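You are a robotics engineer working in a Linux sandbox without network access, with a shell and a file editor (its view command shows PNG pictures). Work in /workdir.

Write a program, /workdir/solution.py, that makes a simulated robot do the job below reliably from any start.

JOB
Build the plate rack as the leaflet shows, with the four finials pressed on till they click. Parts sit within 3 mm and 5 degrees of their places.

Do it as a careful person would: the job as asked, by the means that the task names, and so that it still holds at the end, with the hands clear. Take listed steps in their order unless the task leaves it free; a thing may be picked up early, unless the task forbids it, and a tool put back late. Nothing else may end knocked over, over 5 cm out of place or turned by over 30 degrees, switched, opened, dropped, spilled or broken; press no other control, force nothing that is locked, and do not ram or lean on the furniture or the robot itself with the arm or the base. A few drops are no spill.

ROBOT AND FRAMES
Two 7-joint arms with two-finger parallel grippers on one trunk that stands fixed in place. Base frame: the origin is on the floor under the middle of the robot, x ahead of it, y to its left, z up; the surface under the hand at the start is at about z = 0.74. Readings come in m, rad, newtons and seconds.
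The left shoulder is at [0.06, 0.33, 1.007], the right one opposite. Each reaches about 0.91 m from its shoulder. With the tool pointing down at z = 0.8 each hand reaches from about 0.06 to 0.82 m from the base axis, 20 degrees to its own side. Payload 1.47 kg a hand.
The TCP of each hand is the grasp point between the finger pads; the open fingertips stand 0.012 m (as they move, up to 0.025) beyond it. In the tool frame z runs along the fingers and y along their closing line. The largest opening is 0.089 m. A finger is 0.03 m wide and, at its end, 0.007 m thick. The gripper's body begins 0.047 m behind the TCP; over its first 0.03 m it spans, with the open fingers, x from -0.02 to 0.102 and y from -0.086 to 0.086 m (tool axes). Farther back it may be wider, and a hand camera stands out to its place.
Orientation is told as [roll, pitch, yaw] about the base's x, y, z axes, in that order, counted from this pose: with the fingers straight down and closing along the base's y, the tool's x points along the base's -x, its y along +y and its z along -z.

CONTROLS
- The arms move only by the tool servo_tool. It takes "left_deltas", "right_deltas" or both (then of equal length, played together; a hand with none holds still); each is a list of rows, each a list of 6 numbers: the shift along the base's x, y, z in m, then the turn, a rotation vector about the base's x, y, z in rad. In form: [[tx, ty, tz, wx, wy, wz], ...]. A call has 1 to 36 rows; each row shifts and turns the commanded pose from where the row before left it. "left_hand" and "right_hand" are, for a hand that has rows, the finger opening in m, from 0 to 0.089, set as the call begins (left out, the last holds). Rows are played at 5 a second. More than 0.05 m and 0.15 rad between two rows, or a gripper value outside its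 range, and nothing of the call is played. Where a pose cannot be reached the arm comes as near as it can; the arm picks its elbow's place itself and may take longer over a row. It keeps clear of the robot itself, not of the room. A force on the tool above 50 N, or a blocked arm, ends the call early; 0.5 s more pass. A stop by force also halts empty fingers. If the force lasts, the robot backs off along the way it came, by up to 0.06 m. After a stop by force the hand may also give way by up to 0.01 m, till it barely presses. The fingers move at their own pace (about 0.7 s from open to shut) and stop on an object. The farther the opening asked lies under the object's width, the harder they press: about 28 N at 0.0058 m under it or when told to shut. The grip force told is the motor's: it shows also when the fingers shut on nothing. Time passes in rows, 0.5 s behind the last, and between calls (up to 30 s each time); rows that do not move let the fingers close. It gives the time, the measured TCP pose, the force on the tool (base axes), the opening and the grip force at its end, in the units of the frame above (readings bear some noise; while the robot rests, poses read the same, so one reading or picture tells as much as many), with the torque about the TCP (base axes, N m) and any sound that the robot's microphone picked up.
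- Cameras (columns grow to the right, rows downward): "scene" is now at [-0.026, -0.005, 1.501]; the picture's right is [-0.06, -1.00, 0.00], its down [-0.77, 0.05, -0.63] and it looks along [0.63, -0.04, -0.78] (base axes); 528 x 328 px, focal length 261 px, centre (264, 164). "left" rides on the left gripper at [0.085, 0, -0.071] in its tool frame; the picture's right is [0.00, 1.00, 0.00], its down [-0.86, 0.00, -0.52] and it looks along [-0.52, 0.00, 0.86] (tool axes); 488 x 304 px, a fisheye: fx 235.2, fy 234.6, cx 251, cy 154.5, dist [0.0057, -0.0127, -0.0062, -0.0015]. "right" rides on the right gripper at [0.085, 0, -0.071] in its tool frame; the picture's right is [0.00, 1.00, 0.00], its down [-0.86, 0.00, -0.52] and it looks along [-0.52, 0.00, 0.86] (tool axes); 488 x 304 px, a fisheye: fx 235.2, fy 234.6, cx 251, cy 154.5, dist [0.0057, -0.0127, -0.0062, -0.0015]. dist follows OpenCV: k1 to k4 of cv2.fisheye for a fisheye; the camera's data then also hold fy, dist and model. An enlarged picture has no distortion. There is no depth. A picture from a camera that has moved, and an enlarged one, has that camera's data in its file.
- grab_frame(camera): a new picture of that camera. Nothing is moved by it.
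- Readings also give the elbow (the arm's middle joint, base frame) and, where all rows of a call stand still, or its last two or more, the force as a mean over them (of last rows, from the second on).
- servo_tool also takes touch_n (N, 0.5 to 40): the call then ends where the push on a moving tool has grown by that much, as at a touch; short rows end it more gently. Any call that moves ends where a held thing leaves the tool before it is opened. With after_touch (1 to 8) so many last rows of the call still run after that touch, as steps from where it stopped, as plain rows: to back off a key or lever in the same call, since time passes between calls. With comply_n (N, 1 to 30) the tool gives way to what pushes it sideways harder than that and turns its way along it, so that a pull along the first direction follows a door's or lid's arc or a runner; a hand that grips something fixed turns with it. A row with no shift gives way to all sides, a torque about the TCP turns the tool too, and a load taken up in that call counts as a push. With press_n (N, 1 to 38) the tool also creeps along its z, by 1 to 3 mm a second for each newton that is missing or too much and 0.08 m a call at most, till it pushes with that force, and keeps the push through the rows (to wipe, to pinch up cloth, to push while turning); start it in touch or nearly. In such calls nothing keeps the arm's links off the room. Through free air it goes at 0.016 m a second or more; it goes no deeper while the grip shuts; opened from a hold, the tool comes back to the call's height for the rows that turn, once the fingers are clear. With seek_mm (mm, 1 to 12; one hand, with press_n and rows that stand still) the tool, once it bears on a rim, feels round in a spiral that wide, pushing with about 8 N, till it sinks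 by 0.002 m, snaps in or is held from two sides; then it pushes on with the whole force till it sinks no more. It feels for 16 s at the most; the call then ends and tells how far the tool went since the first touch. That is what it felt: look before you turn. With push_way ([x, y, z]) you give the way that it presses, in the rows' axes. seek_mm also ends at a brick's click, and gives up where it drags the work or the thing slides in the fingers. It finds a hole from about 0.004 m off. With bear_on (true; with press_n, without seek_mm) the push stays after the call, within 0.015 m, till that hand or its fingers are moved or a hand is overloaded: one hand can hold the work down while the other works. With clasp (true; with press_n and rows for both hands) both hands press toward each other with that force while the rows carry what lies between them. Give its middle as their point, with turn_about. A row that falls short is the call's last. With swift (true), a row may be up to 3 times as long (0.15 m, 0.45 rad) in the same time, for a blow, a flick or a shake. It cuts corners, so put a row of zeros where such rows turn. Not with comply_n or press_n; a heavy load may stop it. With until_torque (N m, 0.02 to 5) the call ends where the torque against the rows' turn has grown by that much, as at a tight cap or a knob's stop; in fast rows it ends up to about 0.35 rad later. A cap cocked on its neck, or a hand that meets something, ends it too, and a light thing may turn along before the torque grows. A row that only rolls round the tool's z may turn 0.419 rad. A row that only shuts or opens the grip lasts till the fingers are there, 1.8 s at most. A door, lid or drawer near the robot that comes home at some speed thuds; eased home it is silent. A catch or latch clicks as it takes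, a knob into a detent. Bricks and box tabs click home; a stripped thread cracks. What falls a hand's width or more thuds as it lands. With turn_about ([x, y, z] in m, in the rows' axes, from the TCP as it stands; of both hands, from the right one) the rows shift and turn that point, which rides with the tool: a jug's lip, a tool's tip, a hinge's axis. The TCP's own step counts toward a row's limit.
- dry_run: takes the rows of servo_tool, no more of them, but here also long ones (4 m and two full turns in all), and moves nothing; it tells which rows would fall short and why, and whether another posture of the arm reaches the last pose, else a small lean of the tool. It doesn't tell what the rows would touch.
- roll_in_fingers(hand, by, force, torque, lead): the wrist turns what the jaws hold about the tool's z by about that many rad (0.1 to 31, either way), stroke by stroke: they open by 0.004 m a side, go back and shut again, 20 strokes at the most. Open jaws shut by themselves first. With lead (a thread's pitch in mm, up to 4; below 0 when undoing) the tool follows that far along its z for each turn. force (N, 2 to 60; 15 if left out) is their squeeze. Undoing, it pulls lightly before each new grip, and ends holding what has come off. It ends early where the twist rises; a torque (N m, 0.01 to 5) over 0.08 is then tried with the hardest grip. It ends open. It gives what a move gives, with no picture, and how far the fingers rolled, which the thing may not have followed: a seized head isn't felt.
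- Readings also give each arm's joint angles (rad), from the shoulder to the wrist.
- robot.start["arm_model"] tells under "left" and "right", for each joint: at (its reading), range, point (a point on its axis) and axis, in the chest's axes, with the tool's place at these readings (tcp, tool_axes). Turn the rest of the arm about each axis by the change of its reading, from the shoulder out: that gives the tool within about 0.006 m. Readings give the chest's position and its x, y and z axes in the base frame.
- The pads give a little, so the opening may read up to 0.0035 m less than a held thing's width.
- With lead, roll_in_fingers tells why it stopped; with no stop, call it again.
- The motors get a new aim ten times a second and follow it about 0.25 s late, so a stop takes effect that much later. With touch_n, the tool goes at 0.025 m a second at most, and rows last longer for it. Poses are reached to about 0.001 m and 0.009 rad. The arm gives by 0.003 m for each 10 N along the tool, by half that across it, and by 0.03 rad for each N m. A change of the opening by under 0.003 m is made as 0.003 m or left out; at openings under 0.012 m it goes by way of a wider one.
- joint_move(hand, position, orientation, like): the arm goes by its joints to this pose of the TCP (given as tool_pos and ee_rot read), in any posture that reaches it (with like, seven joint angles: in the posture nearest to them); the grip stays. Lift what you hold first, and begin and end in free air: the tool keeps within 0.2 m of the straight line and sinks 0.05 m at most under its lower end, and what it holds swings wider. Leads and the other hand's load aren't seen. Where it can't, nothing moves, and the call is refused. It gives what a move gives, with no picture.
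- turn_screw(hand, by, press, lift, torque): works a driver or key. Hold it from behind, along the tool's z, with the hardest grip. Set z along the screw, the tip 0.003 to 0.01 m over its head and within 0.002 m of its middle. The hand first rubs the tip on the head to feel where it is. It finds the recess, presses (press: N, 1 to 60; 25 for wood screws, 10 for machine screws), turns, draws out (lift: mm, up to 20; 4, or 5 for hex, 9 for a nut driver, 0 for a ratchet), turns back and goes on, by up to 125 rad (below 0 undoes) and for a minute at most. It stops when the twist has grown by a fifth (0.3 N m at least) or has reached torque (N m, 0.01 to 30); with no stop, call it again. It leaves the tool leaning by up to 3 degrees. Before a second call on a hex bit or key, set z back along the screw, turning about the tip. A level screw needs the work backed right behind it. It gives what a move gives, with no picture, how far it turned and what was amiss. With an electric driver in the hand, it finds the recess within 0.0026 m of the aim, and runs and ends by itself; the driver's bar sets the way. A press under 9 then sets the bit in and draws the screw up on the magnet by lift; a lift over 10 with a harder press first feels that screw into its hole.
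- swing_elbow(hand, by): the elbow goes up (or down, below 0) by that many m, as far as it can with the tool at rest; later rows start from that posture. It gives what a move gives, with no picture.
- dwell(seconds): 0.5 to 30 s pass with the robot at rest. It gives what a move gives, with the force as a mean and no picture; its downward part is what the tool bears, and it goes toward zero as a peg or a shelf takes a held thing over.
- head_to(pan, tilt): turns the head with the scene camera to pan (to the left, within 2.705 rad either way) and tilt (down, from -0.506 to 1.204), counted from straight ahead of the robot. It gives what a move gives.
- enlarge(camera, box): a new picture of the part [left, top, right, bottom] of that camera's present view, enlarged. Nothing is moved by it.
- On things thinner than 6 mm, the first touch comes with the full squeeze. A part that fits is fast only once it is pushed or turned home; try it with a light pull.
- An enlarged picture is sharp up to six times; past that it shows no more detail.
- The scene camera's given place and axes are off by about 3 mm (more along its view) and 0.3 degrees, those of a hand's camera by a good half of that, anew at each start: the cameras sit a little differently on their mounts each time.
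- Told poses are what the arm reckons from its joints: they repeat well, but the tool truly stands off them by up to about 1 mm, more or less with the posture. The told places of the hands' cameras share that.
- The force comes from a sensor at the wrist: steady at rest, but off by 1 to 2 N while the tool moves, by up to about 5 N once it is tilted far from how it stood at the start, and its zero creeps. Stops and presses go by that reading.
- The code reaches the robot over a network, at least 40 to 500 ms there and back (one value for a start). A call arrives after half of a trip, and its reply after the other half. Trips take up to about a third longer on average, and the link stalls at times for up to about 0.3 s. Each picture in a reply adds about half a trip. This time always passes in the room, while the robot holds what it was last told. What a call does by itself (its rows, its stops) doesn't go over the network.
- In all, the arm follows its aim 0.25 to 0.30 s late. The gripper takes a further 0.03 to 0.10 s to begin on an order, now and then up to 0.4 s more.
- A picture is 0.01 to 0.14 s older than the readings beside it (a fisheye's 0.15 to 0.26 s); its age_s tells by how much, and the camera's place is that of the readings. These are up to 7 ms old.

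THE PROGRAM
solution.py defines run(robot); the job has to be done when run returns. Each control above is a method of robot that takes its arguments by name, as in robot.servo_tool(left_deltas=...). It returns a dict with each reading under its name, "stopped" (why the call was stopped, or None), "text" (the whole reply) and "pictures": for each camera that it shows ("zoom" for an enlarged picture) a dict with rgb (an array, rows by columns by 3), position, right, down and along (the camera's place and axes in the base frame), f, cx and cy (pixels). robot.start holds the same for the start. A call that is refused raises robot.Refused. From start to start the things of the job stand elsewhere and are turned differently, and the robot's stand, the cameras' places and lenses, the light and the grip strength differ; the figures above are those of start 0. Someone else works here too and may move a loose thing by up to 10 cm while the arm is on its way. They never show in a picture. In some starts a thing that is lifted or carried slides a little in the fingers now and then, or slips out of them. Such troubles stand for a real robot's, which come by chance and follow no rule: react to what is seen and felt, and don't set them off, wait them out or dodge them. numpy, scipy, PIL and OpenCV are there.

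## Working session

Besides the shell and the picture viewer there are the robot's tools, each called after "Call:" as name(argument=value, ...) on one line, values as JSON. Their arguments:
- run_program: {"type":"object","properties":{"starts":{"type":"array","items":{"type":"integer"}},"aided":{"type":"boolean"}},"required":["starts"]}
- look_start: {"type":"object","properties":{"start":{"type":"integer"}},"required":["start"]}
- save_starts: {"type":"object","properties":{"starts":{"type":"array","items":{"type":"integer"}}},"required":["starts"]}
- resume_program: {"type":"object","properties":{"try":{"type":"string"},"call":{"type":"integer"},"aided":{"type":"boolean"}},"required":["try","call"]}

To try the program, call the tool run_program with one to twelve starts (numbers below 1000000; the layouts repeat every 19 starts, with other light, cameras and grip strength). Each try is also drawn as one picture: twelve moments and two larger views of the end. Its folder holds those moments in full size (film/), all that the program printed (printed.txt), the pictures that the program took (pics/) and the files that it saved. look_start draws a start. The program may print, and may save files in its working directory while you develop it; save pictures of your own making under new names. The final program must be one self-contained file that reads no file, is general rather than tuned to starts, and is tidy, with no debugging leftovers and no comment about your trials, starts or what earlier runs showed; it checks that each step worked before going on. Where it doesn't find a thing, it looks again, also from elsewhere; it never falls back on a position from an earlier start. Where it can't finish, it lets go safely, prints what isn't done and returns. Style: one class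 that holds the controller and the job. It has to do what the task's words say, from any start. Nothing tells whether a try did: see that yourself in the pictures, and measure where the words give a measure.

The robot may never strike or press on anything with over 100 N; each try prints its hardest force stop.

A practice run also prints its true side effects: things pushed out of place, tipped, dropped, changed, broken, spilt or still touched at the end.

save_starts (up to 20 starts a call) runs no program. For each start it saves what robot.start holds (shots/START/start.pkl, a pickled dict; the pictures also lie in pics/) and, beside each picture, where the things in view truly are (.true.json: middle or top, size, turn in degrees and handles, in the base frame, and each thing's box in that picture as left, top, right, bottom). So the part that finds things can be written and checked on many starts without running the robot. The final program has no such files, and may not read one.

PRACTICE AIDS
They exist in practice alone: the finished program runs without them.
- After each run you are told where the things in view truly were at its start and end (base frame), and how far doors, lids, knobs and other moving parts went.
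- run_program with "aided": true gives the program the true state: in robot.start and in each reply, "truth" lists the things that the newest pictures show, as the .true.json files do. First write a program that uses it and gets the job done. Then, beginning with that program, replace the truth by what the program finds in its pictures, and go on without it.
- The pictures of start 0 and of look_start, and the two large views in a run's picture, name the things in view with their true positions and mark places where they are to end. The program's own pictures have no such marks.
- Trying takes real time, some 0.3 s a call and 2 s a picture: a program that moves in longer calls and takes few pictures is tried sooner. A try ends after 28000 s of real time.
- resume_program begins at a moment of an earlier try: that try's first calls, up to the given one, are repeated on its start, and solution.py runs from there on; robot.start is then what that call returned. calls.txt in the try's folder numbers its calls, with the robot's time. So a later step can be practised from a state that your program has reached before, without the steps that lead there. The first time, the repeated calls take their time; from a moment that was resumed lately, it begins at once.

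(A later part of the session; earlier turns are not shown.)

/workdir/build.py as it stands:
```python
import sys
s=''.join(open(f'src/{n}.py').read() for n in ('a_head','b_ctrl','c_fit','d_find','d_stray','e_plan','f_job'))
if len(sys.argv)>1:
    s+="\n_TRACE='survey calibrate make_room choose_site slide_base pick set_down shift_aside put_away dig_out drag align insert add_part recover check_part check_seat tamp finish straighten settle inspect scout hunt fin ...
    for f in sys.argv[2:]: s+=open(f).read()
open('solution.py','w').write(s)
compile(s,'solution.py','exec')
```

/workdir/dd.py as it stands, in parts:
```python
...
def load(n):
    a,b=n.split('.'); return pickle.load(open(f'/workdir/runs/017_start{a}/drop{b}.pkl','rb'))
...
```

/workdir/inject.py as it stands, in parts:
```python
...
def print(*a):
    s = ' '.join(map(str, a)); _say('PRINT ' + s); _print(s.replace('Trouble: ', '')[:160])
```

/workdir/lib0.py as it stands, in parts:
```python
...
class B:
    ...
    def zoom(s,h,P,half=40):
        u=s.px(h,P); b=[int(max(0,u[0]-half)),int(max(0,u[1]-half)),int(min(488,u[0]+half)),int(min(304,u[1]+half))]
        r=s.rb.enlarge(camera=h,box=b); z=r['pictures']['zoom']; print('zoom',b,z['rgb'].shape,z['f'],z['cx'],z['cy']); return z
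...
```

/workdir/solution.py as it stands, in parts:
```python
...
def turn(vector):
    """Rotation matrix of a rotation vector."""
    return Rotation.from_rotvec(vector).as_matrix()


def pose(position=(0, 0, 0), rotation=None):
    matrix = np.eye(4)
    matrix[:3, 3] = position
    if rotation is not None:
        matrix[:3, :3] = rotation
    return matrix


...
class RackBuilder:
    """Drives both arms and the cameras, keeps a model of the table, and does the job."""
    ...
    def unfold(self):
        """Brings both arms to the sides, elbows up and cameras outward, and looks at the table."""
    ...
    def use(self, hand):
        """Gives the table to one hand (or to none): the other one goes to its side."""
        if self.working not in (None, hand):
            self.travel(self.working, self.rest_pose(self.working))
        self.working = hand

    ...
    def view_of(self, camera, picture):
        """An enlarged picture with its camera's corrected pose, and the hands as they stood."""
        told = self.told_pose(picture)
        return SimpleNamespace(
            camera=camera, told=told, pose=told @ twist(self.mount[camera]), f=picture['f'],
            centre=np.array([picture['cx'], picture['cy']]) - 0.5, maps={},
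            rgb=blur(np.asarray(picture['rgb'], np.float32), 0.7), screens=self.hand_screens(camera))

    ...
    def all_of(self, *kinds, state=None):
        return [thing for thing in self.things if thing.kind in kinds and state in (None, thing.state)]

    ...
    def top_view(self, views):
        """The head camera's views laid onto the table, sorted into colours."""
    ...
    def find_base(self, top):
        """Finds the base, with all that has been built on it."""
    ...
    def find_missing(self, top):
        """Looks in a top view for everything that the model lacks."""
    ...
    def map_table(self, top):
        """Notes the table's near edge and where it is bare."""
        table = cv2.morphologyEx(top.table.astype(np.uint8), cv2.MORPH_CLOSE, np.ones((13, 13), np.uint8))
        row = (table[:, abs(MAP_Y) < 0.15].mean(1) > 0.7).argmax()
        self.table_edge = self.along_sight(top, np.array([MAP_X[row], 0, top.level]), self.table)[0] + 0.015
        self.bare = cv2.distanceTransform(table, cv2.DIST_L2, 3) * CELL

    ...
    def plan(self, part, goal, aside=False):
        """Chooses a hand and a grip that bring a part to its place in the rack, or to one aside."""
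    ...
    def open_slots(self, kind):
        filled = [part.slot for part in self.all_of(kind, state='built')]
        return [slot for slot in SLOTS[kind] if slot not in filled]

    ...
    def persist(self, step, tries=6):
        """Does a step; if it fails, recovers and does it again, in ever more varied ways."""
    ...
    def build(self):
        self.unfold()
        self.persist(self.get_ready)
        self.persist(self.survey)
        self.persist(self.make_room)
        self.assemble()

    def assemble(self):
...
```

```bash
cd /workdir && tail -n +331 src/f_job.py; cat src/z_dev.py; cat inject.py
```

```text
        return abs(apply(part.pose, ends)[:, 2] - place[2, 3]).max()

    def check_seat(self, part):
        """Counts a part as built if the pictures show it in its place."""
        views = [self.look_at(camera, [part], 0.04) for camera in (self.working, 'scene')]
        self.refit(views, self.rack_group(0.001))
        doubt = FIXED if part.kind == 'dowel' else 0.003
        if self.refit(views, self.seat_group(part, doubt), 0.4) is False or self.height_of(part) > 0.003:
            raise RuntimeError(f'the {part.kind} does not sit in its place')
        part.pose, part.state = self.place_of(part), 'built'

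    def finish(self, part):
        """Looks again at a part whose seating went wrong, and presses it home if it is in its slot."""
        views = self.scout(centre_of(part), 0.17 if part.kind in BOARDS else 0.1)
        self.refit(views, self.rack_group())
        doubt = 0.015 if part.kind == 'dowel' else 0.005
        if not self.refit(views, self.seat_group(part, doubt), 0.6):
            return self.forget(part)
        if part.kind in BOARDS and self.height_of(part) > 0.003:
            part.state = 'loose'
            return None
        if part.kind == 'dowel' and 0.009 < self.height_of(part) < 0.018:
            self.straighten(part)
        if part.kind == 'dowel' and self.height_of(part) > 0.03:
            self.tamp(part, 0.022)
        if part.kind in TURNED:
            self.tamp(part)
        part.pose, part.state = self.place_of(part), 'built'
        return None

    def straighten(self, part):
        """Pinches a dowel's top from two sides, so that its foot swings over the base's hole."""
        for spin in (-2, 2):
            tools = ((hand, twins('dowel', part.pose, bearing(hand, part.pose))[spin] @ grip.pose)
                     for grip in grips('dowel') if grip.usual for hand in SIDE)
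            for hand, tool in tools:
                if reachable(hand, raised(tool, 0.03)) and self.clearance(hand, tool, 0.02, [part]) > 0:
                    self.use(hand)
                    self.travel(hand, raised(tool, 0.03), grip=0.02)
                    self.feel(hand, (tool, 0.004), force=3.0)
                    self.set_grip(hand, 0.0)
                    self.set_grip(hand, 0.02)
                    self.glide(hand, raised(tool, 0.03), pace=0.01)
                    break

    def lower(self, seated, early):
        """Feels the held part onto the rack and pushes it down. Returns if it has gone in."""
        part, hand = self.held, self.held.hand
        entry, free = ENTRY[part.kind], self.force(hand)

        def depth():
            return seated[2, 3] + entry - self.tool(hand)[2, 3]

        legs = [(raised(seated, entry + 0.005), 0.004), (raised(seated, entry - 0.005), 0.002)]
        if part.kind in ('post', 'rail', 'strip'):
            legs += [(raised(seated, early + 0.004), 0.005), (raised(seated, early - 0.003), 0.002)]
        self.feel(hand, *legs, force=4.0)
        self.clicked = False
        if part.kind == 'dowel':
            # Pushed hard beside its hole, a dowel would fold the whole row over.
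            self.push(hand, raised(seated, entry - 0.005), 5, free)
            if depth() > 0.0015:
                self.push(hand, raised(seated, entry - 0.013), 22, free)
                self.push(hand, raised(seated, early), 8, free, 0.024)
        elif part.kind == 'finial':
            self.push(hand, raised(seated, -0.002), 17, free)
        elif 0.004 < depth() < entry - early - 0.002:
            self.push(hand, raised(seated, early), 16, free)
        self.ease(hand)
        return depth() > {'dowel': 0.008, 'finial': 0.002}.get(part.kind, entry - early - 0.003)

    def push(self, hand, goal, force, free, stride=0.005):
        """Pushes straight down to a goal, till it clicks or needs more than that force."""
        sunk = 0.0
        for _ in range(36):
            tool, load = self.tool(hand), self.force(hand) - free
            left = tool[2, 3] - goal[2, 3]
            if left < 0.0008 or load[2] > force or self.clicked:
                return
            # The arm gives sideways under load; this keeps the fingertips on their line.
            wanted = pose(0.0003 * load * (1, 1, 0)) @ raised(goal, left)
            straight = wanted @ inverse(tool) @ self.aim[hand]
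            step = min(left + 0.0005, max(2 * sunk, 0.003), stride)
            self.move(hand, (squared(raised(straight, -step)), max(0.002, step / 5)))
            sunk = tool[2, 3] - self.tool(hand)[2, 3]

    def ease(self, hand):
        """Takes the push off the tool without moving it."""
        if length(self.tool(hand)[:3, 3] - self.aim[hand][:3, 3]) > 0.002:
            self.move(hand, (self.tool(hand), 0.004))

    def tamp(self, part, leave=0.0):
        """Presses on a part's top with the shut fingers until it is that much over its place."""
        place = self.place_of(part)
        top = apply(place, (TURNED[part.kind][-1, 1] + leave) * UP)
        proud = max(part.pose[2, 3] - place[2, 3] - leave, 0.0)
        ways = sorted(itertools.product(SIDE, (0, 0.1, 0.2, 0.35, 0.5, 0.65), (0, -0.6, 0.6)),
                      key=lambda way: way[1] + 0.6 * (way[0] != self.working))
        for hand, tilt, off in ways:
            axes = tool_axes(bearing(hand, place) + off, tilt)
            edge = -0.0135 if tilt and part.kind == 'dowel' else 0.0
            down = pose(top - axes @ (edge, 0, fingertip(0)), axes)
            over = raised(down, proud + 0.006)
            if (self.can_reach(hand, over) and stretch(hand, over) < 0.62
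                    and self.clearance(hand, raised(down, 0.004), 0.0, [part]) > 0.002):
                break
        else:
            raise RuntimeError(f'no hand can press on the {part.kind}')
        self.use(hand)
        self.travel(hand, over, grip=0.0)
        free, self.clicked = self.force(hand), False
        self.feel(hand, (down, 0.004), force=3.0)
        if leave:
            self.push(hand, down, 40, free, 0.012)
        else:
            self.push(hand, raised(down, -0.002), 40, free)
        short = self.tool(hand)[2, 3] - down[2, 3]
        self.ease(hand)
        self.move(hand, (raised(down, 0.012 + short), 0.006))
        part.pose = raised(place, leave + short)
        if short > 0.0025 and not (part.kind == 'finial' and self.clicked):
            raise RuntimeError(f'the {part.kind} does not go down')

    # ------------------------------------------------------------------ the job

    def open_slots(self, kind):
        filled = [part.slot for part in self.all_of(kind, state='built')]
        return [slot for slot in SLOTS[kind] if slot not in filled]

    def best_way(self, part):
        """The cheapest plan that takes a part, as it lies, to an open slot: (plan, slot) or None."""
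        askew = abs(roll_of(part.pose)) > 0.2 if part.kind in BOARDS else off_kilter(part)
        if askew and part.kind not in ('post', 'dowel'):
            return None
        slots = sorted(self.open_slots(part.kind), key=lambda slot: (slot[1], slot[0]))
        ways = ((self.plan(part, self.base.pose @ pose(slot)), slot) for slot in slots)
        ways = (way for way in ways if way[0])
        return min(ways, key=lambda way: way[0].cost, default=None) if part.kind == 'finial' else next(ways, None)

    def is_on_rack(self, part):
        points = self.part_skin(part.kind, part.pose) * (1, 1, 0) + self.table * UP
        return distance(points, solids('base', self.base.pose)[0]).min() < 0.002

    def add_part(self, kind):
        """Takes the handiest part of a kind to an open slot, or does what that needs first."""
        if self.held is not None:
            return self.insert(self.held.slot)
        self.take_stock()
        for part in self.all_of(*SLOTS, state='started'):
            return self.finish(part)
        if length(self.site[:2, 3] - self.base.pose[:2, 3]) > 0.025:
            return self.make_room()
        self.site = self.base.pose

        def rank(part):
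            if kind in ('post', 'dowel'):
                return not self.is_on_rack(part), part.state == 'stored', part.pose[:2, 3] @ (1, 0.2)
            way = self.best_way(part)
            return not self.is_on_rack(part), way[0].cost if way else np.inf

        parts = sorted((part for part in self.all_of(kind) if part.state != 'built'), key=rank)
        if not parts:
            self.lost.discard(kind)
            raise RuntimeError(f'a {kind} is nowhere to be seen')
        for part in parts:
            way = self.best_way(part)
            if way:
                self.pick(part, self.base.pose @ pose(way[1]), way[0])
                return self.insert(way[1])
            if self.shift_aside(part):
                return None
        return self.dig_out(parts[0])

    def withdraw(self):
        """Frees the working hand and takes it up, over anything that may stand about unseen."""
        hand = self.working
        if hand is None:
            return
        self.aim[hand] = self.tool(hand)
        if self.held is None and 0.003 < self.opening(hand) < 0.03:
            self.set_grip(hand, self.opening(hand) + 0.004)
        high = self.drawn_in(hand, raised(self.aim[hand], max(self.table + HEADROOM - self.aim[hand][2, 3], 0.03)))
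        try:
            way = self.route(hand, high)
        except RuntimeError:
            way = [high]
        self.move(hand, *[(step, 0.012) for step in way], rest=2)
        self.aim[hand] = self.tool(hand)

    def recover(self):
        """Looks at the table anew after a failed step. A held part gets one more try."""
        self.withdraw()
        self.survey()
        if self.held is not None and (self.held.slot is None or self.unrest):
            self.put_away()

    def persist(self, step, tries=6):
        """Does a step; if it fails, recovers and does it again, in ever more varied ways."""
        for attempt in range(tries):
            self.unrest = 0.4 * max(0, attempt - 1)
            try:
                if attempt:
                    self.recover()
                return step()
            except (RuntimeError, self.robot.Refused) as trouble:
                print(f'Trouble: {trouble}.')
        raise RuntimeError('the same step failed again and again')

    def get_ready(self):
        if self.base is None:
            self.survey()
        self.calibrate()

    def assemble(self):
        for kind, slots in SLOTS.items():
            for _ in range(2 * len(slots) + 16):
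                if self.open_slots(kind):
                    self.persist(lambda: self.add_part(kind))
            if self.open_slots(kind):
                raise RuntimeError(f'a {kind} cannot be brought to its place')
        self.use(None)

    def lay_down(self):
        """Lowers a held part straight down until it rests, and lets go of it."""
        if self.held is not None:
            hand, start = self.held.hand, self.aim[self.held.hand]
            fall = lowest(self.held.kind, self.held.pose) - self.table
            self.feel(hand, (raised(start, -fall - 0.005), 0.005), force=3.0)
            self.let_go(hand, self.held.width + 0.01)
            self.move(hand, (start, 0.012))

    def give_up(self, trouble):
        """Tells what is left to do, and ends with empty hands at the sides."""
        left = ', '.join(f'{kind} x {len(self.open_slots(kind))}' for kind in SLOTS if self.open_slots(kind))
        print(f'The rack is not finished: {trouble}. Still to be fitted: {left or "nothing"}.')
        self.unrest = 1.0
        for step in (self.recover, self.lay_down, lambda: self.use(None)):
            try:
                step()
            except (RuntimeError, self.robot.Refused) as more:
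                print(f'Trouble: {more}.')

    def build(self):
        try:
            for hand in ('right', 'left'):
                self.unfold(hand)
            self.call('head_to', pan=0.0, tilt=0.87)
            self.call('dwell', seconds=0.5)
            for step in (self.get_ready, self.survey, self.make_room):
                self.persist(step)
            self.assemble()
            print('The rack is built.')
        except (RuntimeError, self.robot.Refused) as trouble:
            self.give_up(trouble)


def run(robot):
    RackBuilder(robot).build()


# ---- development tracing (not part of the final program)
import time as _time, traceback as _tb, os as _os, pickle as _pk
np.set_printoptions(precision=4, suppress=True, linewidth=200)
_log = open('trace.txt', 'w', buffering=1)
_depth = [0]; _PICKLE = True
_npic = [0]
def _f(a):
    if isinstance(a, SimpleNamespace):
        if hasattr(a, 'kind'): return f"{a.kind}@{_f(a.pose)}"
        if hasattr(a, 'take'): return f"plan({a.hand} c={a.cost:.2f} o={a.opening:.3f} w={a.width:.3f} take={_f(a.take)})"
        return 'ns'
    if isinstance(a, np.ndarray) and a.shape == (4, 4):
        p = ' '.join(f'{x:.4f}' for x in a[:3, 3])
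        if a[2, 2] < -0.05: return f"[{p} h{np.degrees(heading_of(a)):.1f} t{np.degrees(np.arctan2(a[2,0],-a[2,2])):.1f}]"
        return f"[{p} y{np.degrees(yaw_of(a)):.1f} l{np.degrees(lean_of(a)):.1f}]"
    if isinstance(a, (float, np.floating)): return f'{a:.4f}'
    if isinstance(a, (tuple, list)): return '(' + ','.join(map(_f, a)) + ')'
    return str(a) if isinstance(a, (str, int, np.ndarray, type(None))) else type(a).__name__
def _say(s): _log.write('  ' * _depth[0] + s + '\n')
def _trace(name):
    old = getattr(RackBuilder, name)
    def new(self, *a, **k):
        _say(f"{name} {' '.join(map(_f, a))} t={self.now['time']:.0f}")
        if name in ("add_part", "recover") and _depth[0] == 0 and _PICKLE:
            _pk.dump({k: v for k, v in self.__dict__.items() if k not in ('robot', 'skins')}, open(f'st{_ncall[0]:03d}.pkl', 'wb'))
        _depth[0] += 1
        try: r = old(self, *a, **k)
        finally: _depth[0] -= 1
        if r is not None: _say(f'  ={_f(r)}')
        if name in ('survey', 'calibrate'):
            _say('  things ' + ' '.join(_f(t) for t in self.things if t.state == 'loose' or t.kind in ('base', 'holder')))
        if name == 'calibrate': _say(f"  table {self.table:.4f} mounts { {c: (m * 1000).round(1).tolist() for c, m in self.mount.items()} }")
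        return r
    setattr(RackBuilder, name, new)
for _n in _TRACE:
    if hasattr(RackBuilder, _n): _trace(_n)
_call = RackBuilder.call
_ncall = [0]
def _call2(self, control, **k):
    r = _call(self, control, **k)
    h = 'left' if 'left_deltas' in k else 'right' if 'right_deltas' in k else None
    if h:
        extra = [l for l in r['text'].split('\n') if any(w in l for w in ('reach', 'click', 'thud', 'ound'))]
        _say(f"#{_ncall[0]} {h[0]} n{len(k[h + '_deltas'])} {'T%.1f' % k['touch_n'] if 'touch_n' in k else ''} {_f(self.tool(h))} F{self.force(h)} o{self.opening(h)} j{np.round(self.now[h + '_joint angles'][:5], 1).tolist()} {(r['stopped'] or '').replace('stopped in row','STOP').replace(' hand): the force on the tool changed by as much as was asked','touch').split(';')[0]} {' '.join(extra)[:200]}")
    return r
RackBuilder.call = _call2
_fit = RackBuilder.fit
def _fit2(self, views, groups, *a, **k):
    ms = _fit(self, views, groups, *a, **k)
    tag = ''
    if len(views) <= 3:
        ims = []
        for v in views:
            im = np.clip(v.rgb, 0, 255).astype(np.uint8).copy()
            for m in ms:
                if m.view is v:
                    for u, ok in zip(project(v, apply(m.group.frame, m.local))[0], m.trust * (abs(m.miss) < 1.2)):
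                        cv2.circle(im, (int(u[0] * 16), int(u[1] * 16)), 14, (0, 0, 255) if ok > 0.5 else (255, 0, 0), -1, cv2.LINE_AA, 4)
            ims.append(np.pad(im, ((0, 488 - im.shape[0]), (0, 0), (0, 0))))
        _npic[0] += 1; tag = f'ov{_npic[0]:03d}'
        cv2.imwrite(tag + '.jpg', np.hstack(ims)[..., ::-1], [cv2.IMWRITE_JPEG_QUALITY, 88])
    _say(f"fit {tag} " + ' | '.join(f"{g.things[0].kind} q{g.quality:.2f} n{g.count} d{(untwist(inverse(g.start) @ g.frame) * 1000).round(1)}" for g in groups))
    return ms
RackBuilder.fit = _fit2
_seen = []
_words = set()
def _truth(t):
    m = np.array(t.get('centre') or (0, 0, 0), float)
    if not any(n == t.get('name') and length(m - p) < 0.003 and abs(t['tilt'] - a) < 2 for n, p, a in _seen):
        _seen.append((t.get('name'), m, t['tilt']))
        _say(f"TRUTH {t['name'].split()[-1]} {m} y{t['yaw']:.0f} t{t['tilt']} {t['foot_top_z']}")
class _Robot:
    def __init__(s, r): s._r = r; s.start = r.start; s.Refused = r.Refused
    def __getattr__(s, n):
        f = getattr(s._r, n)
        def g(**k):
            _ncall[0] += 1
            r = f(**k)
            for i, t in enumerate(r.get('truth') or []):
                _truth(t)
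            for l in r.get('text', '').split('\n'):
                if 'heard' in l: _say('SOUND ' + l)
                w = l.split(':')[0]
                if w not in _words and len(w) < 40: _words.add(w); _say('WORD ' + l[:150])
            return r
        return g
_run = run
def run(robot):
    t = _time.time()
    try: _run(_Robot(robot))
    except Exception:
        _say(_tb.format_exc()); print(_tb.format_exc()[-160:])
    print('real', round(_time.time() - t), 'cpu', round(_time.process_time()))

_P = dict(post=0.45, rail=0.45, dowel=0.25, strip=0.45, finial=0.45)
_align, _assemble = RackBuilder.align, RackBuilder.assemble
def _align2(S, slot):
    part = S.held
    if not hasattr(S, '_rng'):
        S._rng = np.random.default_rng(int(S.lens['scene']['rgb'].sum()) % 100000); S._drops = 0
    if S._drops < 8 and S._rng.random() < _P[part.kind] * (0.3 if getattr(S, '_just', False) else 1):
        S._drops += 1; S._just = True
        def glide(hand, *goals, pace=0.04, grip=None):
            path = [S.aim[hand]]
            for g in goals: path += between(path[-1], g, pace)
            k = int(S._rng.integers(0, min(len(path), 14)))
            S.move(hand, *[(p, 0.05) for p in path[1:k + 1]])
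            S.held = None; S.forget(part)
            _say(f'INJECT {_f(part)}')
            S.move(hand, *[(p, 0.05) for p in path[k + 1:k + 4]], grip=part.width + 0.012, rest=1)
            raise RuntimeError(f'INJ {part.kind}')
        S.glide = glide
        try: S.travel(part.hand, raised(S.base.pose @ pose(slot) @ inverse(part.grip), ENTRY[part.kind] + 0.014))
        finally: del S.glide
    S._just = False
    return _align(S, slot)
RackBuilder.align = _align2
_persist = RackBuilder.persist
RackBuilder.persist = lambda S, step: _persist(S, step, 5)
def _assemble2(S):
    for _ in range(4):
        try: return _assemble(S)
        except RuntimeError as e:
            kind = next(k for k in SLOTS if S.open_slots(k)); print('GAVE UP', kind, e); _say('GAVEUP')
            if kind in ('post', 'rail') or S.held: return
            S.recover()
            rest = [p for p in S.all_of(kind) if p.state != 'built']
            if len(S.all_of(kind)) == len(SLOTS[kind]): S.forget(max(rest, key=off_kilter))
            SLOTS[kind].remove(S.open_slots(kind)[-1])
RackBuilder.assemble = _assemble2
_print = print
def print(*a):
    s = ' '.join(map(str, a)); _say('PRINT ' + s); _print(s.replace('Trouble: ', '')[:160])
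```

```bash
cd /workdir && cat mock.py dpl.py depth.py rep.py; ls data | head -30; ls runs/016*/ | head -30; cat t6.py | head -40
```

```text
# mock.py DROPNAME... : runs the built solution.py's job flow offline with a perfect arm and no pictures
import sys,os,pickle,numpy as np,importlib.util,dd
os.makedirs('/tmp/mock',exist_ok=True); os.chdir('/tmp/mock')
spec=importlib.util.spec_from_file_location('sol','/workdir/solution.py'); L=importlib.util.module_from_spec(spec); spec.loader.exec_module(L)
L._PICKLE=False
from types import SimpleNamespace as NS
class R:
    class Refused(Exception): pass
    def __init__(s,S): s.S=S
    def servo_tool(s,**k):
        h='left' if 'left_deltas' in k else 'right'; T=s.S.aim[h].copy(); now={}
        assert 1<=len(k[h+'_deltas'])<=36
        for r in k[h+'_deltas']:
            assert np.linalg.norm(r[:3])<=0.0501 and np.linalg.norm(r[3:])<=0.15,r
            T=L.pose(T[:3,3]+r[:3],L.turn(r[3:])@T[:3,:3])
        if h+'_hand' in k: now[h+'_opening']=k[h+'_hand'] or s.S.w
        now.update({h+'_tool_pos':T[:3,3],h+'_ee_rot':L.Rotation.from_matrix(T[:3,:3]@L.TOOL_AT_REST).as_euler('xyz'),'stopped':None,'text':''}); return now
for n in sys.argv[1:]:
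    d=dd.load(n); S=L.RackBuilder.__new__(L.RackBuilder); S.__dict__.update(d['state']); S.skins={}; S.now=d['now']; S.last_seen={}; S.unrest=0; S.robot=R(S); S.w=0
    S.lens={'scene':{'rgb':np.ones(3)*len(n)}}
    p=pickle.load(open(f'/workdir/data/stray{n}.pkl','rb')); S.things.append(p); S.settle(p)
    S.look=lambda *a:NS(); S.survey=lambda:S.use(None)
    def fit(views,groups,**k):
        for g in groups: g.quality,g.count=1,100
    S.fit=fit
    stance=S.stance; pick=S.pick
    def pk(part,goal,plan,aside=False): S.w=plan.width; pick(part,goal,plan,aside); S.w=0
    S.pick=pk
    def hunt(kind):
        f=S.last_seen.get(kind,L.pose((0.4,-0.3+0.1*len(S.all_of(kind)),0))); S.scout(f[:3,3]*(1,1,0)+(0,0,.76),0.2)
        f=L.pose((0.35,-0.4,0),f[:3,:3]) if f[2,3]>0.78 or kind not in S.last_seen else f; S.last_seen.pop(kind,None)
        f[1,3]+=0.06*len(S.all_of(kind,state='loose'))*(f[2,3]==0)
        S.things.append(L.thing_at(kind,L.raised(f,S.table-L.lowest(kind,f))))
    S.hunt=hunt
    S.assemble(); print(n,'done',[len(S.open_slots(k)) for k in L.SLOTS])
import dd,sys,numpy as np,time,pickle,os
from dst import *
NEED=dict(post=4,rail=2,dowel=8,strip=2,finial=4)
def tl(t): return 'h%.0f t%.0f r%.0f'%(np.degrees(L.heading_of(t)),np.degrees(np.arctan2(t[2,0],-t[2,2])),np.degrees(np.arcsin(t[2,1])))
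for st in sys.argv[1:]:
    for n in [dd.name(f) for f in dd.files() if dd.name(f).split('.')[0]==st or dd.name(f)==st]:
        d,S,c,vs=setup(n); kind=d['kind']; S.last_seen={}; S.unrest=0
        f=f'data/stray{n}.pkl'
        if not os.path.exists(f): pickle.dump(S.find_stray(vs,kind,c,0.25,0.6),open(f,'wb'))
        p=pickle.load(open(f,'rb'))
        if p is None: print(n,kind,'none'); continue
        S.things.append(p); S.settle(p); t=time.time(); out=[]
        def pick(part,goal,plan,aside=False):
            out.append('%s %s c%.2f w%.0f take %s give %s -> %s l%.0f'%('' if part is p else 'OTHER '+part.kind,plan.hand[0],plan.cost,plan.width*1000,tl(S.levelled(part)@plan.take),tl(goal@L.inverse(plan.hold)),goal[:2,3] if aside else 'slot',np.degrees(L.lean_of(goal)))); S.cur=part
        def set_down(spot): S.cur.pose=spot; S.cur.pose=S.levelled(S.cur); S.cur.state='loose'
        S.pick,S.set_down=pick,set_down
        def drag(part):
            w=S.drag_way(part)
            if w: out.append('DRAG %s %s %s'%(w[0][0],tl(w[1]),w[2][:2])); part.pose=L.pose(w[2]*(0.5 if part.kind in L.TURNED and np.linalg.norm(w[2])<0.05 else 1))@part.pose
            return w is not None
        S.drag=drag
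        head='%s %s %s l%.0f z%.0f %s'%(n,kind,L.centre_of(p),np.degrees(L.lean_of(p.pose)),1000*(L.lowest(kind,p.pose)-S.table),p.state)
        try:
            for _ in range(7):
                w=S.best_way(p)
                if w: pick(p,S.base.pose@L.pose(w[1]),w[0]); break
                if not S.shift_aside(p): S.dig_out(p)
        except RuntimeError as e: out.append(str(e))
        print(head,'%.0fs'%(time.time()-t),'|'.join(out),flush=True)
import re,glob,numpy as np
out=[]
for f in sorted(glob.glob('runs/01[569]_*/trace.txt')):
    L=open(f).read().split('\n'); kind=None
    for i,l in enumerate(L):
        m=re.match(r'\s*pick (\w+)',l)
        if m: kind=m[1]
        m=re.match(r'\s*=\[(\S+) (\S+) (\S+) h',l)
        if m and kind=='dowel':
            z=float(m[3]); seq=[]
            for k in L[i+1:i+12]:
                q=re.search(r'#\d+ \w n\d+ (T4.0)? ?\[\S+ \S+ (\S+) .*F\[\s*(\S+)\s+(\S+)\s+(\S+?)\s*\]',k)
                if q: seq.append('%.1f/%.0f'%((z+0.115-float(q[2]))*1000,float(q[5])))
            print(f.split('/')[1][:11],' '.join(seq[:5]))
def rep(f,*pairs):
    p=f'/workdir/src/{f}.py'; s=open(p).read()
    for a,b in zip(pairs[::2],pairs[1::2]):
        assert s.count(a)==1,(f,s.count(a),a)
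        s=s.replace(a,b)
    open(p,'w').write(s)
def cut(f,start,end,new):
    p=f'/workdir/src/{f}.py'; s=open(p).read()
    a=s.index(start); b=s.index(end,a+1) if end else len(s)
    open(p,'w').write(s[:a]+new+s[b:])
s0
s1
s10
s11
s12
s13
s14
s15
s16
s17
s18
s2
s3
s4
s5
s6
s7
s8
s9
stray0.0.pkl
stray0.1.pkl
stray0.2.pkl
stray0.3.pkl
stray0.4.pkl
stray0.5.pkl
stray1.0.pkl
stray1.1.pkl
stray1.2.pkl
stray1.3.pkl
stray1.4.pkl
runs/016_start20/:
calls.txt
film
film.png
ov001.jpg
ov002.jpg
ov003.jpg
ov004.jpg
ov005.jpg
ov006.jpg
ov007.jpg
ov008.jpg
ov009.jpg
ov010.jpg
ov011.jpg
ov012.jpg
ov013.jpg
ov014.jpg
ov015.jpg
ov016.jpg
ov017.jpg
ov018.jpg
ov019.jpg
ov020.jpg
ov021.jpg
ov022.jpg
ov023.jpg
ov024.jpg
ov025.jpg
ov026.jpg
from vt import *
import pickle, os
exec(''.join(open(f'src/{n}.py').read() for n in ('a_head','b_ctrl','c_fit','d_find','e_plan','f_job')))
def world(k):
    S=RackBuilder(SimpleNamespace(start=pickle.load(open(f'shots/{k}/start.pkl','rb'))))
    S.hand_screens=lambda c:[]
    f=f'data/w{k}.pkl'
    if not os.path.exists(f):
        vs=[S.view_of('scene',load(f)) for f in [f'data/s{k}/005_scene.png']+sorted(glob.glob(f'data/s{k}/*zoom.png'))]
        top=S.top_view(vs); top.views=vs[1:]; S.map_table(top); S.find_missing(top)
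        pickle.dump((S.things,S.bare,S.table_edge),open(f,'wb'))
    S.things,S.bare,S.table_edge=pickle.load(open(f,'rb')); S.base=S.all_of('base')[0]
    return S
if __name__=='__main__':
  for k in map(int,sys.argv[1:]):
    S=world(k)
    t=time.time(); S.site=S.choose_site(); t1=time.time()-t
    sh=(S.site-S.base.pose)[:3,3]
    p=S.tow_pose(sh) if sh.any() else None
    ends=apply(S.site,SLOTS['post'])[:,:2]; R={h:length(ends-SHOULDER[h][:2]) for h in SIDE}
    mid=length(apply(S.site,[(-0.05,y,0) for y in ROWS])[:,:2]-SHOULDER['right'][:2]).max()
    way=[t.kind[:3] for t in S.things if t.state in('fixed','loose') and S.in_the_way(t,t.pose,0.018)]
    print(k,S.base.pose[:2,3].round(2),round(np.degrees(yaw_of(S.base.pose))),'sh',sh[:2].round(3),p and (p[0][0],round(np.degrees(heading_of(p[1]))),round(np.degrees(np.arccos(-p[1][2,2])))),f"L{R['left'].max():.3f} min{np.minimum(*R.values()).max():.3f} mid{mid:.3f} {t1:.0f}s",*way,flush=True)
```

```bash
cd /workdir && cat vt.py dd.py | head -60; ls data/w*.pkl | wc -l; cat > mock2.py <<'EOF'
# mock2.py LAYOUT... : whole job offline with a perfect arm and no pictures (after build.py dev)
import sys,os,pickle,time,glob,json,numpy as np,importlib.util
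from types import SimpleNamespace as NS
os.makedirs('/tmp/mock',exist_ok=True)
from vt import load
class R:
    class Refused(Exception): pass
    def __init__(s,st): s.start=st; s.rows=0; s.calls=0
    def servo_tool(s,**k):
        L=s.L; h='left' if 'left_deltas' in k else 'right'; T=s.S.aim[h].copy(); now={}
        assert 1<=len(k[h+'_deltas'])<=36
        s.calls+=1; s.rows+=len(k[h+'_deltas'])
        for r in k[h+'_deltas']:
            assert np.linalg.norm(r[:3])<=0.0501 and np.linalg.norm(r[3:])<=0.15,r
            T=L.pose(T[:3,3]+r[:3],L.turn(r[3:])@T[:3,:3])
        if h+'_hand' in k: now[h+'_opening']=k[h+'_hand'] or s.S.w
        now.update({h+'_tool_pos':T[:3,3],h+'_ee_rot':L.Rotation.from_matrix(T[:3,:3]@L.TOOL_AT_REST).as_euler('xyz'),'stopped':None,'text':''}); return now
    def joint_move(s,hand,position,orientation,like):
        return {hand+'_tool_pos':position,hand+'_ee_rot':orientation,hand+'_joint angles':like,'stopped':None,'text':''}
for k in sys.argv[1:]:
    os.makedirs(f'/tmp/mock/{k}',exist_ok=True); os.chdir(f'/tmp/mock/{k}')
    spec=importlib.util.spec_from_file_location('sol','/workdir/solution.py'); L=importlib.util.module_from_spec(spec); spec.loader.exec_module(L)
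    L._PICKLE=False
    r=R(pickle.load(open(f'/workdir/shots/{k}/start.pkl','rb'))); S=L.RackBuilder(r); r.S=S; r.L=L; S.w=0
    for h in L.SIDE: S.unfold(h)
    f=f'/workdir/data/w2_{k}.pkl'
    if not os.path.exists(f):
        hs=S.hand_screens; S.hand_screens=lambda c:[]
        vs=[S.view_of('scene',load(g)) for g in [f'/workdir/data/s{k}/005_scene.png']+sorted(glob.glob(f'/workdir/data/s{k}/*zoom.png'))]
        top=S.top_view(vs); top.views=vs[1:]; S.map_table(top); S.find_base(top); S.find_missing(top)
        pickle.dump((S.things,S.bare,S.table_edge,S.table_top),open(f,'wb'))
    S.things,S.bare,S.table_edge,S.table_top=pickle.load(open(f,'rb')); S.base=S.all_of('base')[0]
    S.look=lambda *a:NS(); S.survey=lambda:S.use(None)
    def fit(views,groups,**k):
        for g in groups: g.quality,g.count=1,100
    S.fit=fit; S.hunt=lambda kind:print('HUNT',kind)
    pick=S.pick; plans=[]
    def pk(part,goal,plan,aside=False):
        plans.append(f"{part.kind[0]}{'*' if aside else ''}{plan.hand[0]}{plan.cost:.1f}"); S.w=plan.width; pick(part,goal,plan,aside); S.w=0
    S.pick=pk
    route=S.route; rt=[]
    def ro(*a):
        t=time.process_time()
        try: return route(*a)
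        finally: rt.append(time.process_time()-t)
    S.route=ro
    t=time.process_time()
    try:
        S.persist(S.make_room); S.assemble()
    except RuntimeError as e: print('FAIL',e)
    print(k,len(S.things),[len(S.open_slots(k)) for k in L.SLOTS],'cpu %.0f route %.0f max %.1f'%(time.process_time()-t,sum(rt),max(rt)),r.calls,r.rows,' '.join(plans),flush=True)
EOF
python3 build.py dev && (timeout 560 python3 mock2.py 0 1 2 3 4 5 6 7 8 9 > l1.txt 2>&1 & timeout 560 python3 mock2.py 10 11 12 13 14 15 16 17 18 > l2.txt 2>&1; wait; cat l1.txt l2.txt)
```

```text
# offline helper: builds the class without a robot
import numpy as np, cv2, json, glob, os, sys, time
from PIL import Image
from dv import load, cat
np.set_printoptions(precision=4,suppress=True,linewidth=160)
def overlay(S,view,things,scale=1,matches=None):
    im=np.clip(view.rgb,0,255).astype(np.uint8).copy()
    if scale!=1: im=cv2.resize(im,None,fx=scale,fy=scale,interpolation=cv2.INTER_CUBIC)
    if matches is None:
        for u in S.edge_points(view,things).pixels:
            cv2.circle(im,tuple(int(round(x*16)) for x in (u+0.5)*scale-0.5),12,(255,0,0),-1,cv2.LINE_AA,4)
    return im
import pickle,glob,numpy as np,cv2,importlib.util,sys
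from types import SimpleNamespace
def lib():
    s=''.join(open(f'/workdir/src/{n}.py').read() for n in ('a_head','b_ctrl','c_fit','d_find','d_stray','e_plan','f_job'))
    open('/workdir/sol_off.py','w').write(s)
    spec=importlib.util.spec_from_file_location('sol_off','/workdir/sol_off.py'); m=importlib.util.module_from_spec(spec); spec.loader.exec_module(m); return m
def unpack(d):
    v=SimpleNamespace(**d); v.rgb=cv2.imdecode(d['rgb'],1).astype(np.float32); v.maps={}; return v
def files(): return sorted(glob.glob('/workdir/runs/017_*/drop*.pkl'),key=lambda f:(int(f.split('start')[1].split('/')[0]),f))
def name(f): return f.split('start')[1].replace('/drop','.').replace('.pkl','')
def load(n):
    a,b=n.split('.'); return pickle.load(open(f'/workdir/runs/017_start{a}/drop{b}.pkl','rb'))
if __name__=='__main__':
    np.set_printoptions(precision=3,suppress=True)
    prev={}
    for f in files():
        d=pickle.load(open(f,'rb')); s=name(f).split('.')[0]
        odd=[]
        for t in d['truth']:
            k=t['name'].split()[-1]
            if k!=d['kind']: continue
            c=np.array(t['centre'])
            known=[th for th in d['state']['things'] if th.kind==k and np.linalg.norm(th.pose[:2,3]-c[:2])<0.008]
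            if (known and t['tilt']<12) or any(np.linalg.norm(c-p)<0.003 for p in prev.get(s,[])): continue
            prev.setdefault(s,[]).append(c)
            b=d['state']['base'].pose; loc=b[:3,:3].T@(c-b[:3,3])
            odd.append(f"{c} tilt{t['tilt']} base{loc[:2]}")
        print(name(f),d['kind'],'from',d['lost'][:3,3],len(d['hands']),'->',' | '.join(odd))
19
0 25 [0, 0, 0, 0, 0] cpu 45 route 13 max 2.0 375 2441 pl0.1 pl0.0 pl0.0 pl0.0 rr0.3 rr0.2 dl0.1 dl0.0 dl0.0 dl0.0 dl0.0 dl0.0 dl0.0 dl0.0 sr0.3 s*r0.0 sr0.0 fr0.0 fl0.9 fl1.0 fl1.2
1 25 [0, 0, 0, 0, 0] cpu 23 route 10 max 0.7 398 2596 f*l0.1 f*l0.0 f*l0.2 pl0.1 pl0.0 pl0.0 pl0.1 rr0.1 rr0.1 dl0.1 dl0.0 dl0.0 dl0.0 dl0.0 dl0.0 dl0.0 dl0.0 sr0.1 sr0.0 fr0.0 fl0.1 fl0.3 fr0.5
2 25 [0, 0, 0, 0, 0] cpu 37 route 10 max 0.8 365 2325 pl0.0 pl0.0 pl0.0 pl0.0 rr0.1 rl0.1 dr0.1 dr0.0 dr0.0 dl0.1 dl0.0 dl0.0 dl0.0 dl0.0 sr0.1 sr0.0 fr0.0 fr0.0 fr0.6 fr0.6
3 25 [0, 0, 0, 0, 0] cpu 50 route 10 max 0.9 366 2402 pl0.0 pl0.0 pl0.0 pl0.0 rr0.1 rr0.0 dr0.0 dr0.0 dr0.0 dl0.1 dl0.0 dl0.0 dl0.0 dl0.0 sr0.1 sr0.0 fl0.2 fl0.5 fr0.8 fl0.9
4 25 [0, 0, 0, 0, 0] cpu 28 route 11 max 1.0 397 2592 f*l0.1 f*l0.0 pl0.1 pl0.0 pl0.0 pl0.0 rr0.5 rr0.1 dl0.1 dl0.0 dl0.0 dl0.0 dl0.0 dl0.0 dl0.0 dl0.0 sr0.5 s*r0.0 sr0.0 fr0.0 fr0.3 fl0.8 fr0.9
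5 25 [0, 0, 0, 0, 0] cpu 54 route 14 max 2.9 386 2546 f*r0.1 f*r0.0 pl0.1 pl0.0 pl0.0 pl0.0 rr0.2 rr0.1 dl0.1 dl0.0 dl0.0 dl0.0 dl0.0 dl0.0 dl0.0 dl0.0 sr0.1 sr0.0 fr0.0 fl0.5 fr0.9 fr1.0
6 25 [0, 0, 0, 0, 0] cpu 40 route 13 max 2.9 387 2549 f*r0.1 f*l0.1 pl0.1 pl0.0 pl0.0 pl0.0 rl0.1 rr0.1 dl0.1 dl0.0 dl0.0 dl0.0 dl0.0 dl0.0 dl0.0 dl0.0 sr0.2 sr0.0 fl0.1 fl0.1 fl0.6 fl0.9
7 25 [0, 0, 0, 0, 0] cpu 33 route 10 max 0.8 366 2375 pl0.1 pl0.0 pl0.0 pl0.0 rl0.1 rr0.1 dl0.1 dl0.0 dl0.0 dl0.0 dl0.0 dl0.0 dl0.0 dl0.0 sr0.4 sr0.0 fr0.0 fr0.0 fl0.1 fr1.0
8 25 [0, 0, 0, 0, 0] cpu 14 route 10 max 0.7 357 2235 pl0.1 pl0.0 pl0.0 pl0.0 rr0.3 rr0.0 dr0.0 dr0.0 dl0.1 dl0.0 dl0.0 dl0.0 dl0.0 dl0.0 sr0.3 sr0.0 fr0.0 fr0.0 fl0.1 fl0.1
9 25 [0, 0, 0, 0, 0] cpu 17 route 10 max 0.8 397 2581 f*l0.1 f*l0.0 f*l0.0 pl0.1 pl0.0 pl0.0 pl0.0 rr0.2 rr0.3 dl0.1 dl0.0 dl0.0 dl0.0 dl0.0 dl0.0 dl0.0 dl0.0 sr0.2 sr0.0 fr0.0 fr0.0 fl0.1 fl0.9
10 25 [0, 0, 0, 0, 0] cpu 20 route 10 max 0.8 396 2583 f*l0.1 f*l0.0 f*l0.0 pl0.1 pl0.0 pl0.0 pl0.1 rr0.2 rr0.2 dl0.1 dl0.0 dl0.0 dl0.0 dl0.0 dl0.0 dl0.0 dl0.0 sr0.2 sr0.0 fl0.1 fl0.1 fl0.2 fl0.3
HUNT finial
Trouble: a finial is nowhere to be seen.
HUNT finial
Trouble: a finial is nowhere to be seen.
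HUNT finial
Trouble: a finial is nowhere to be seen.
HUNT finial
Trouble: a finial is nowhere to be seen.
HUNT finial
Trouble: a finial is nowhere to be seen.
HUNT finial
Trouble: a finial is nowhere to be seen.
FAIL the same step failed again and again
11 24 [0, 0, 0, 0, 1] cpu 16 route 9 max 0.6 362 2414 f*l0.2 pl0.1 pl0.0 pl0.0 pl0.1 rr0.2 rr0.1 dl0.1 dl0.0 dl0.0 dl0.0 dl0.0 dl0.0 dl0.0 dl0.0 sr0.2 sr0.0 fl0.1 fl0.2 fr0.3
12 25 [0, 0, 0, 0, 0] cpu 31 route 11 max 0.6 386 2565 f*l0.1 f*l0.0 pl0.1 pl0.0 pl0.0 pl0.0 rr0.1 rr0.2 dr0.0 dr0.0 dl0.1 dl0.0 dl0.0 dl0.0 dl0.0 dl0.0 sr0.1 sr0.1 fl0.1 fr0.1 fr0.4 fl0.7
13 25 [0, 0, 0, 0, 0] cpu 24 route 10 max 0.8 398 2569 f*l0.1 f*l0.0 pl0.1 pl0.0 pl0.0 pl0.0 rl0.0 rr0.1 dl0.1 dl0.0 dl0.0 dl0.0 dl0.0 dl0.0 dl0.0 dl0.0 sr0.2 s*r0.1 sr0.0 fl0.2 fl0.3 fr0.5 fl0.6
14 25 [0, 0, 0, 0, 0] cpu 31 route 13 max 2.5 385 2481 f*r0.1 pl0.0 pl0.0 pl0.0 pl0.0 rr0.1 rr0.2 dr0.0 dl0.1 dl0.0 dl0.0 dl0.0 dl0.0 dl0.0 dl0.0 sr0.1 s*r0.1 sr0.0 fr0.0 fr0.0 fl0.1 fl1.1
15 25 [0, 0, 0, 0, 0] cpu 22 route 10 max 0.6 404 2574 f*l0.5 f*l0.4 f*l0.0 f*r0.1 pl0.1 pl0.0 pl0.0 pl0.2 rl0.0 rl0.0 dl0.0 dl0.0 dl0.0 dl0.0 dl0.0 dl0.0 dl0.1 dl0.2 sr0.2 sr0.0 fr0.0 fr0.1 fl0.7 fl0.6
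16 25 [0, 0, 0, 0, 0] cpu 30 route 12 max 1.2 387 2612 r*l0.1 f*l1.3 pl0.1 pl0.0 pl0.0 pl0.0 rl0.0 rr0.1 dl0.1 dl0.0 dl0.0 dl0.0 dl0.0 dl0.0 dl0.0 dl0.0 sr0.3 sr0.0 fl0.1 fl0.4 fl0.5 fr0.8
17 25 [0, 0, 0, 0, 0] cpu 14 route 9 max 0.6 376 2400 f*l0.1 pl0.1 pl0.0 pl0.0 pl0.0 rr0.1 rr0.1 dr0.0 dl0.1 dl0.0 dl0.0 dl0.0 dl0.0 dl0.0 dl0.0 sr0.1 sr0.0 fr0.0 fr0.0 fl0.2 fl0.4
18 25 [0, 0, 0, 0, 0] cpu 21 route 10 max 0.7 427 2734 f*l0.1 f*l0.0 f*l0.1 f*l0.0 pl0.1 pl0.0 pl0.0 pl0.2 rr0.3 r*r0.1 rr0.0 dl0.1 dl0.0 dl0.0 dl0.0 dl0.0 dl0.0 dl0.0 dl0.1 sr0.2 s*r0.0 sr0.0 fr0.1 fr0.1 fl0.2 fl0.2
```

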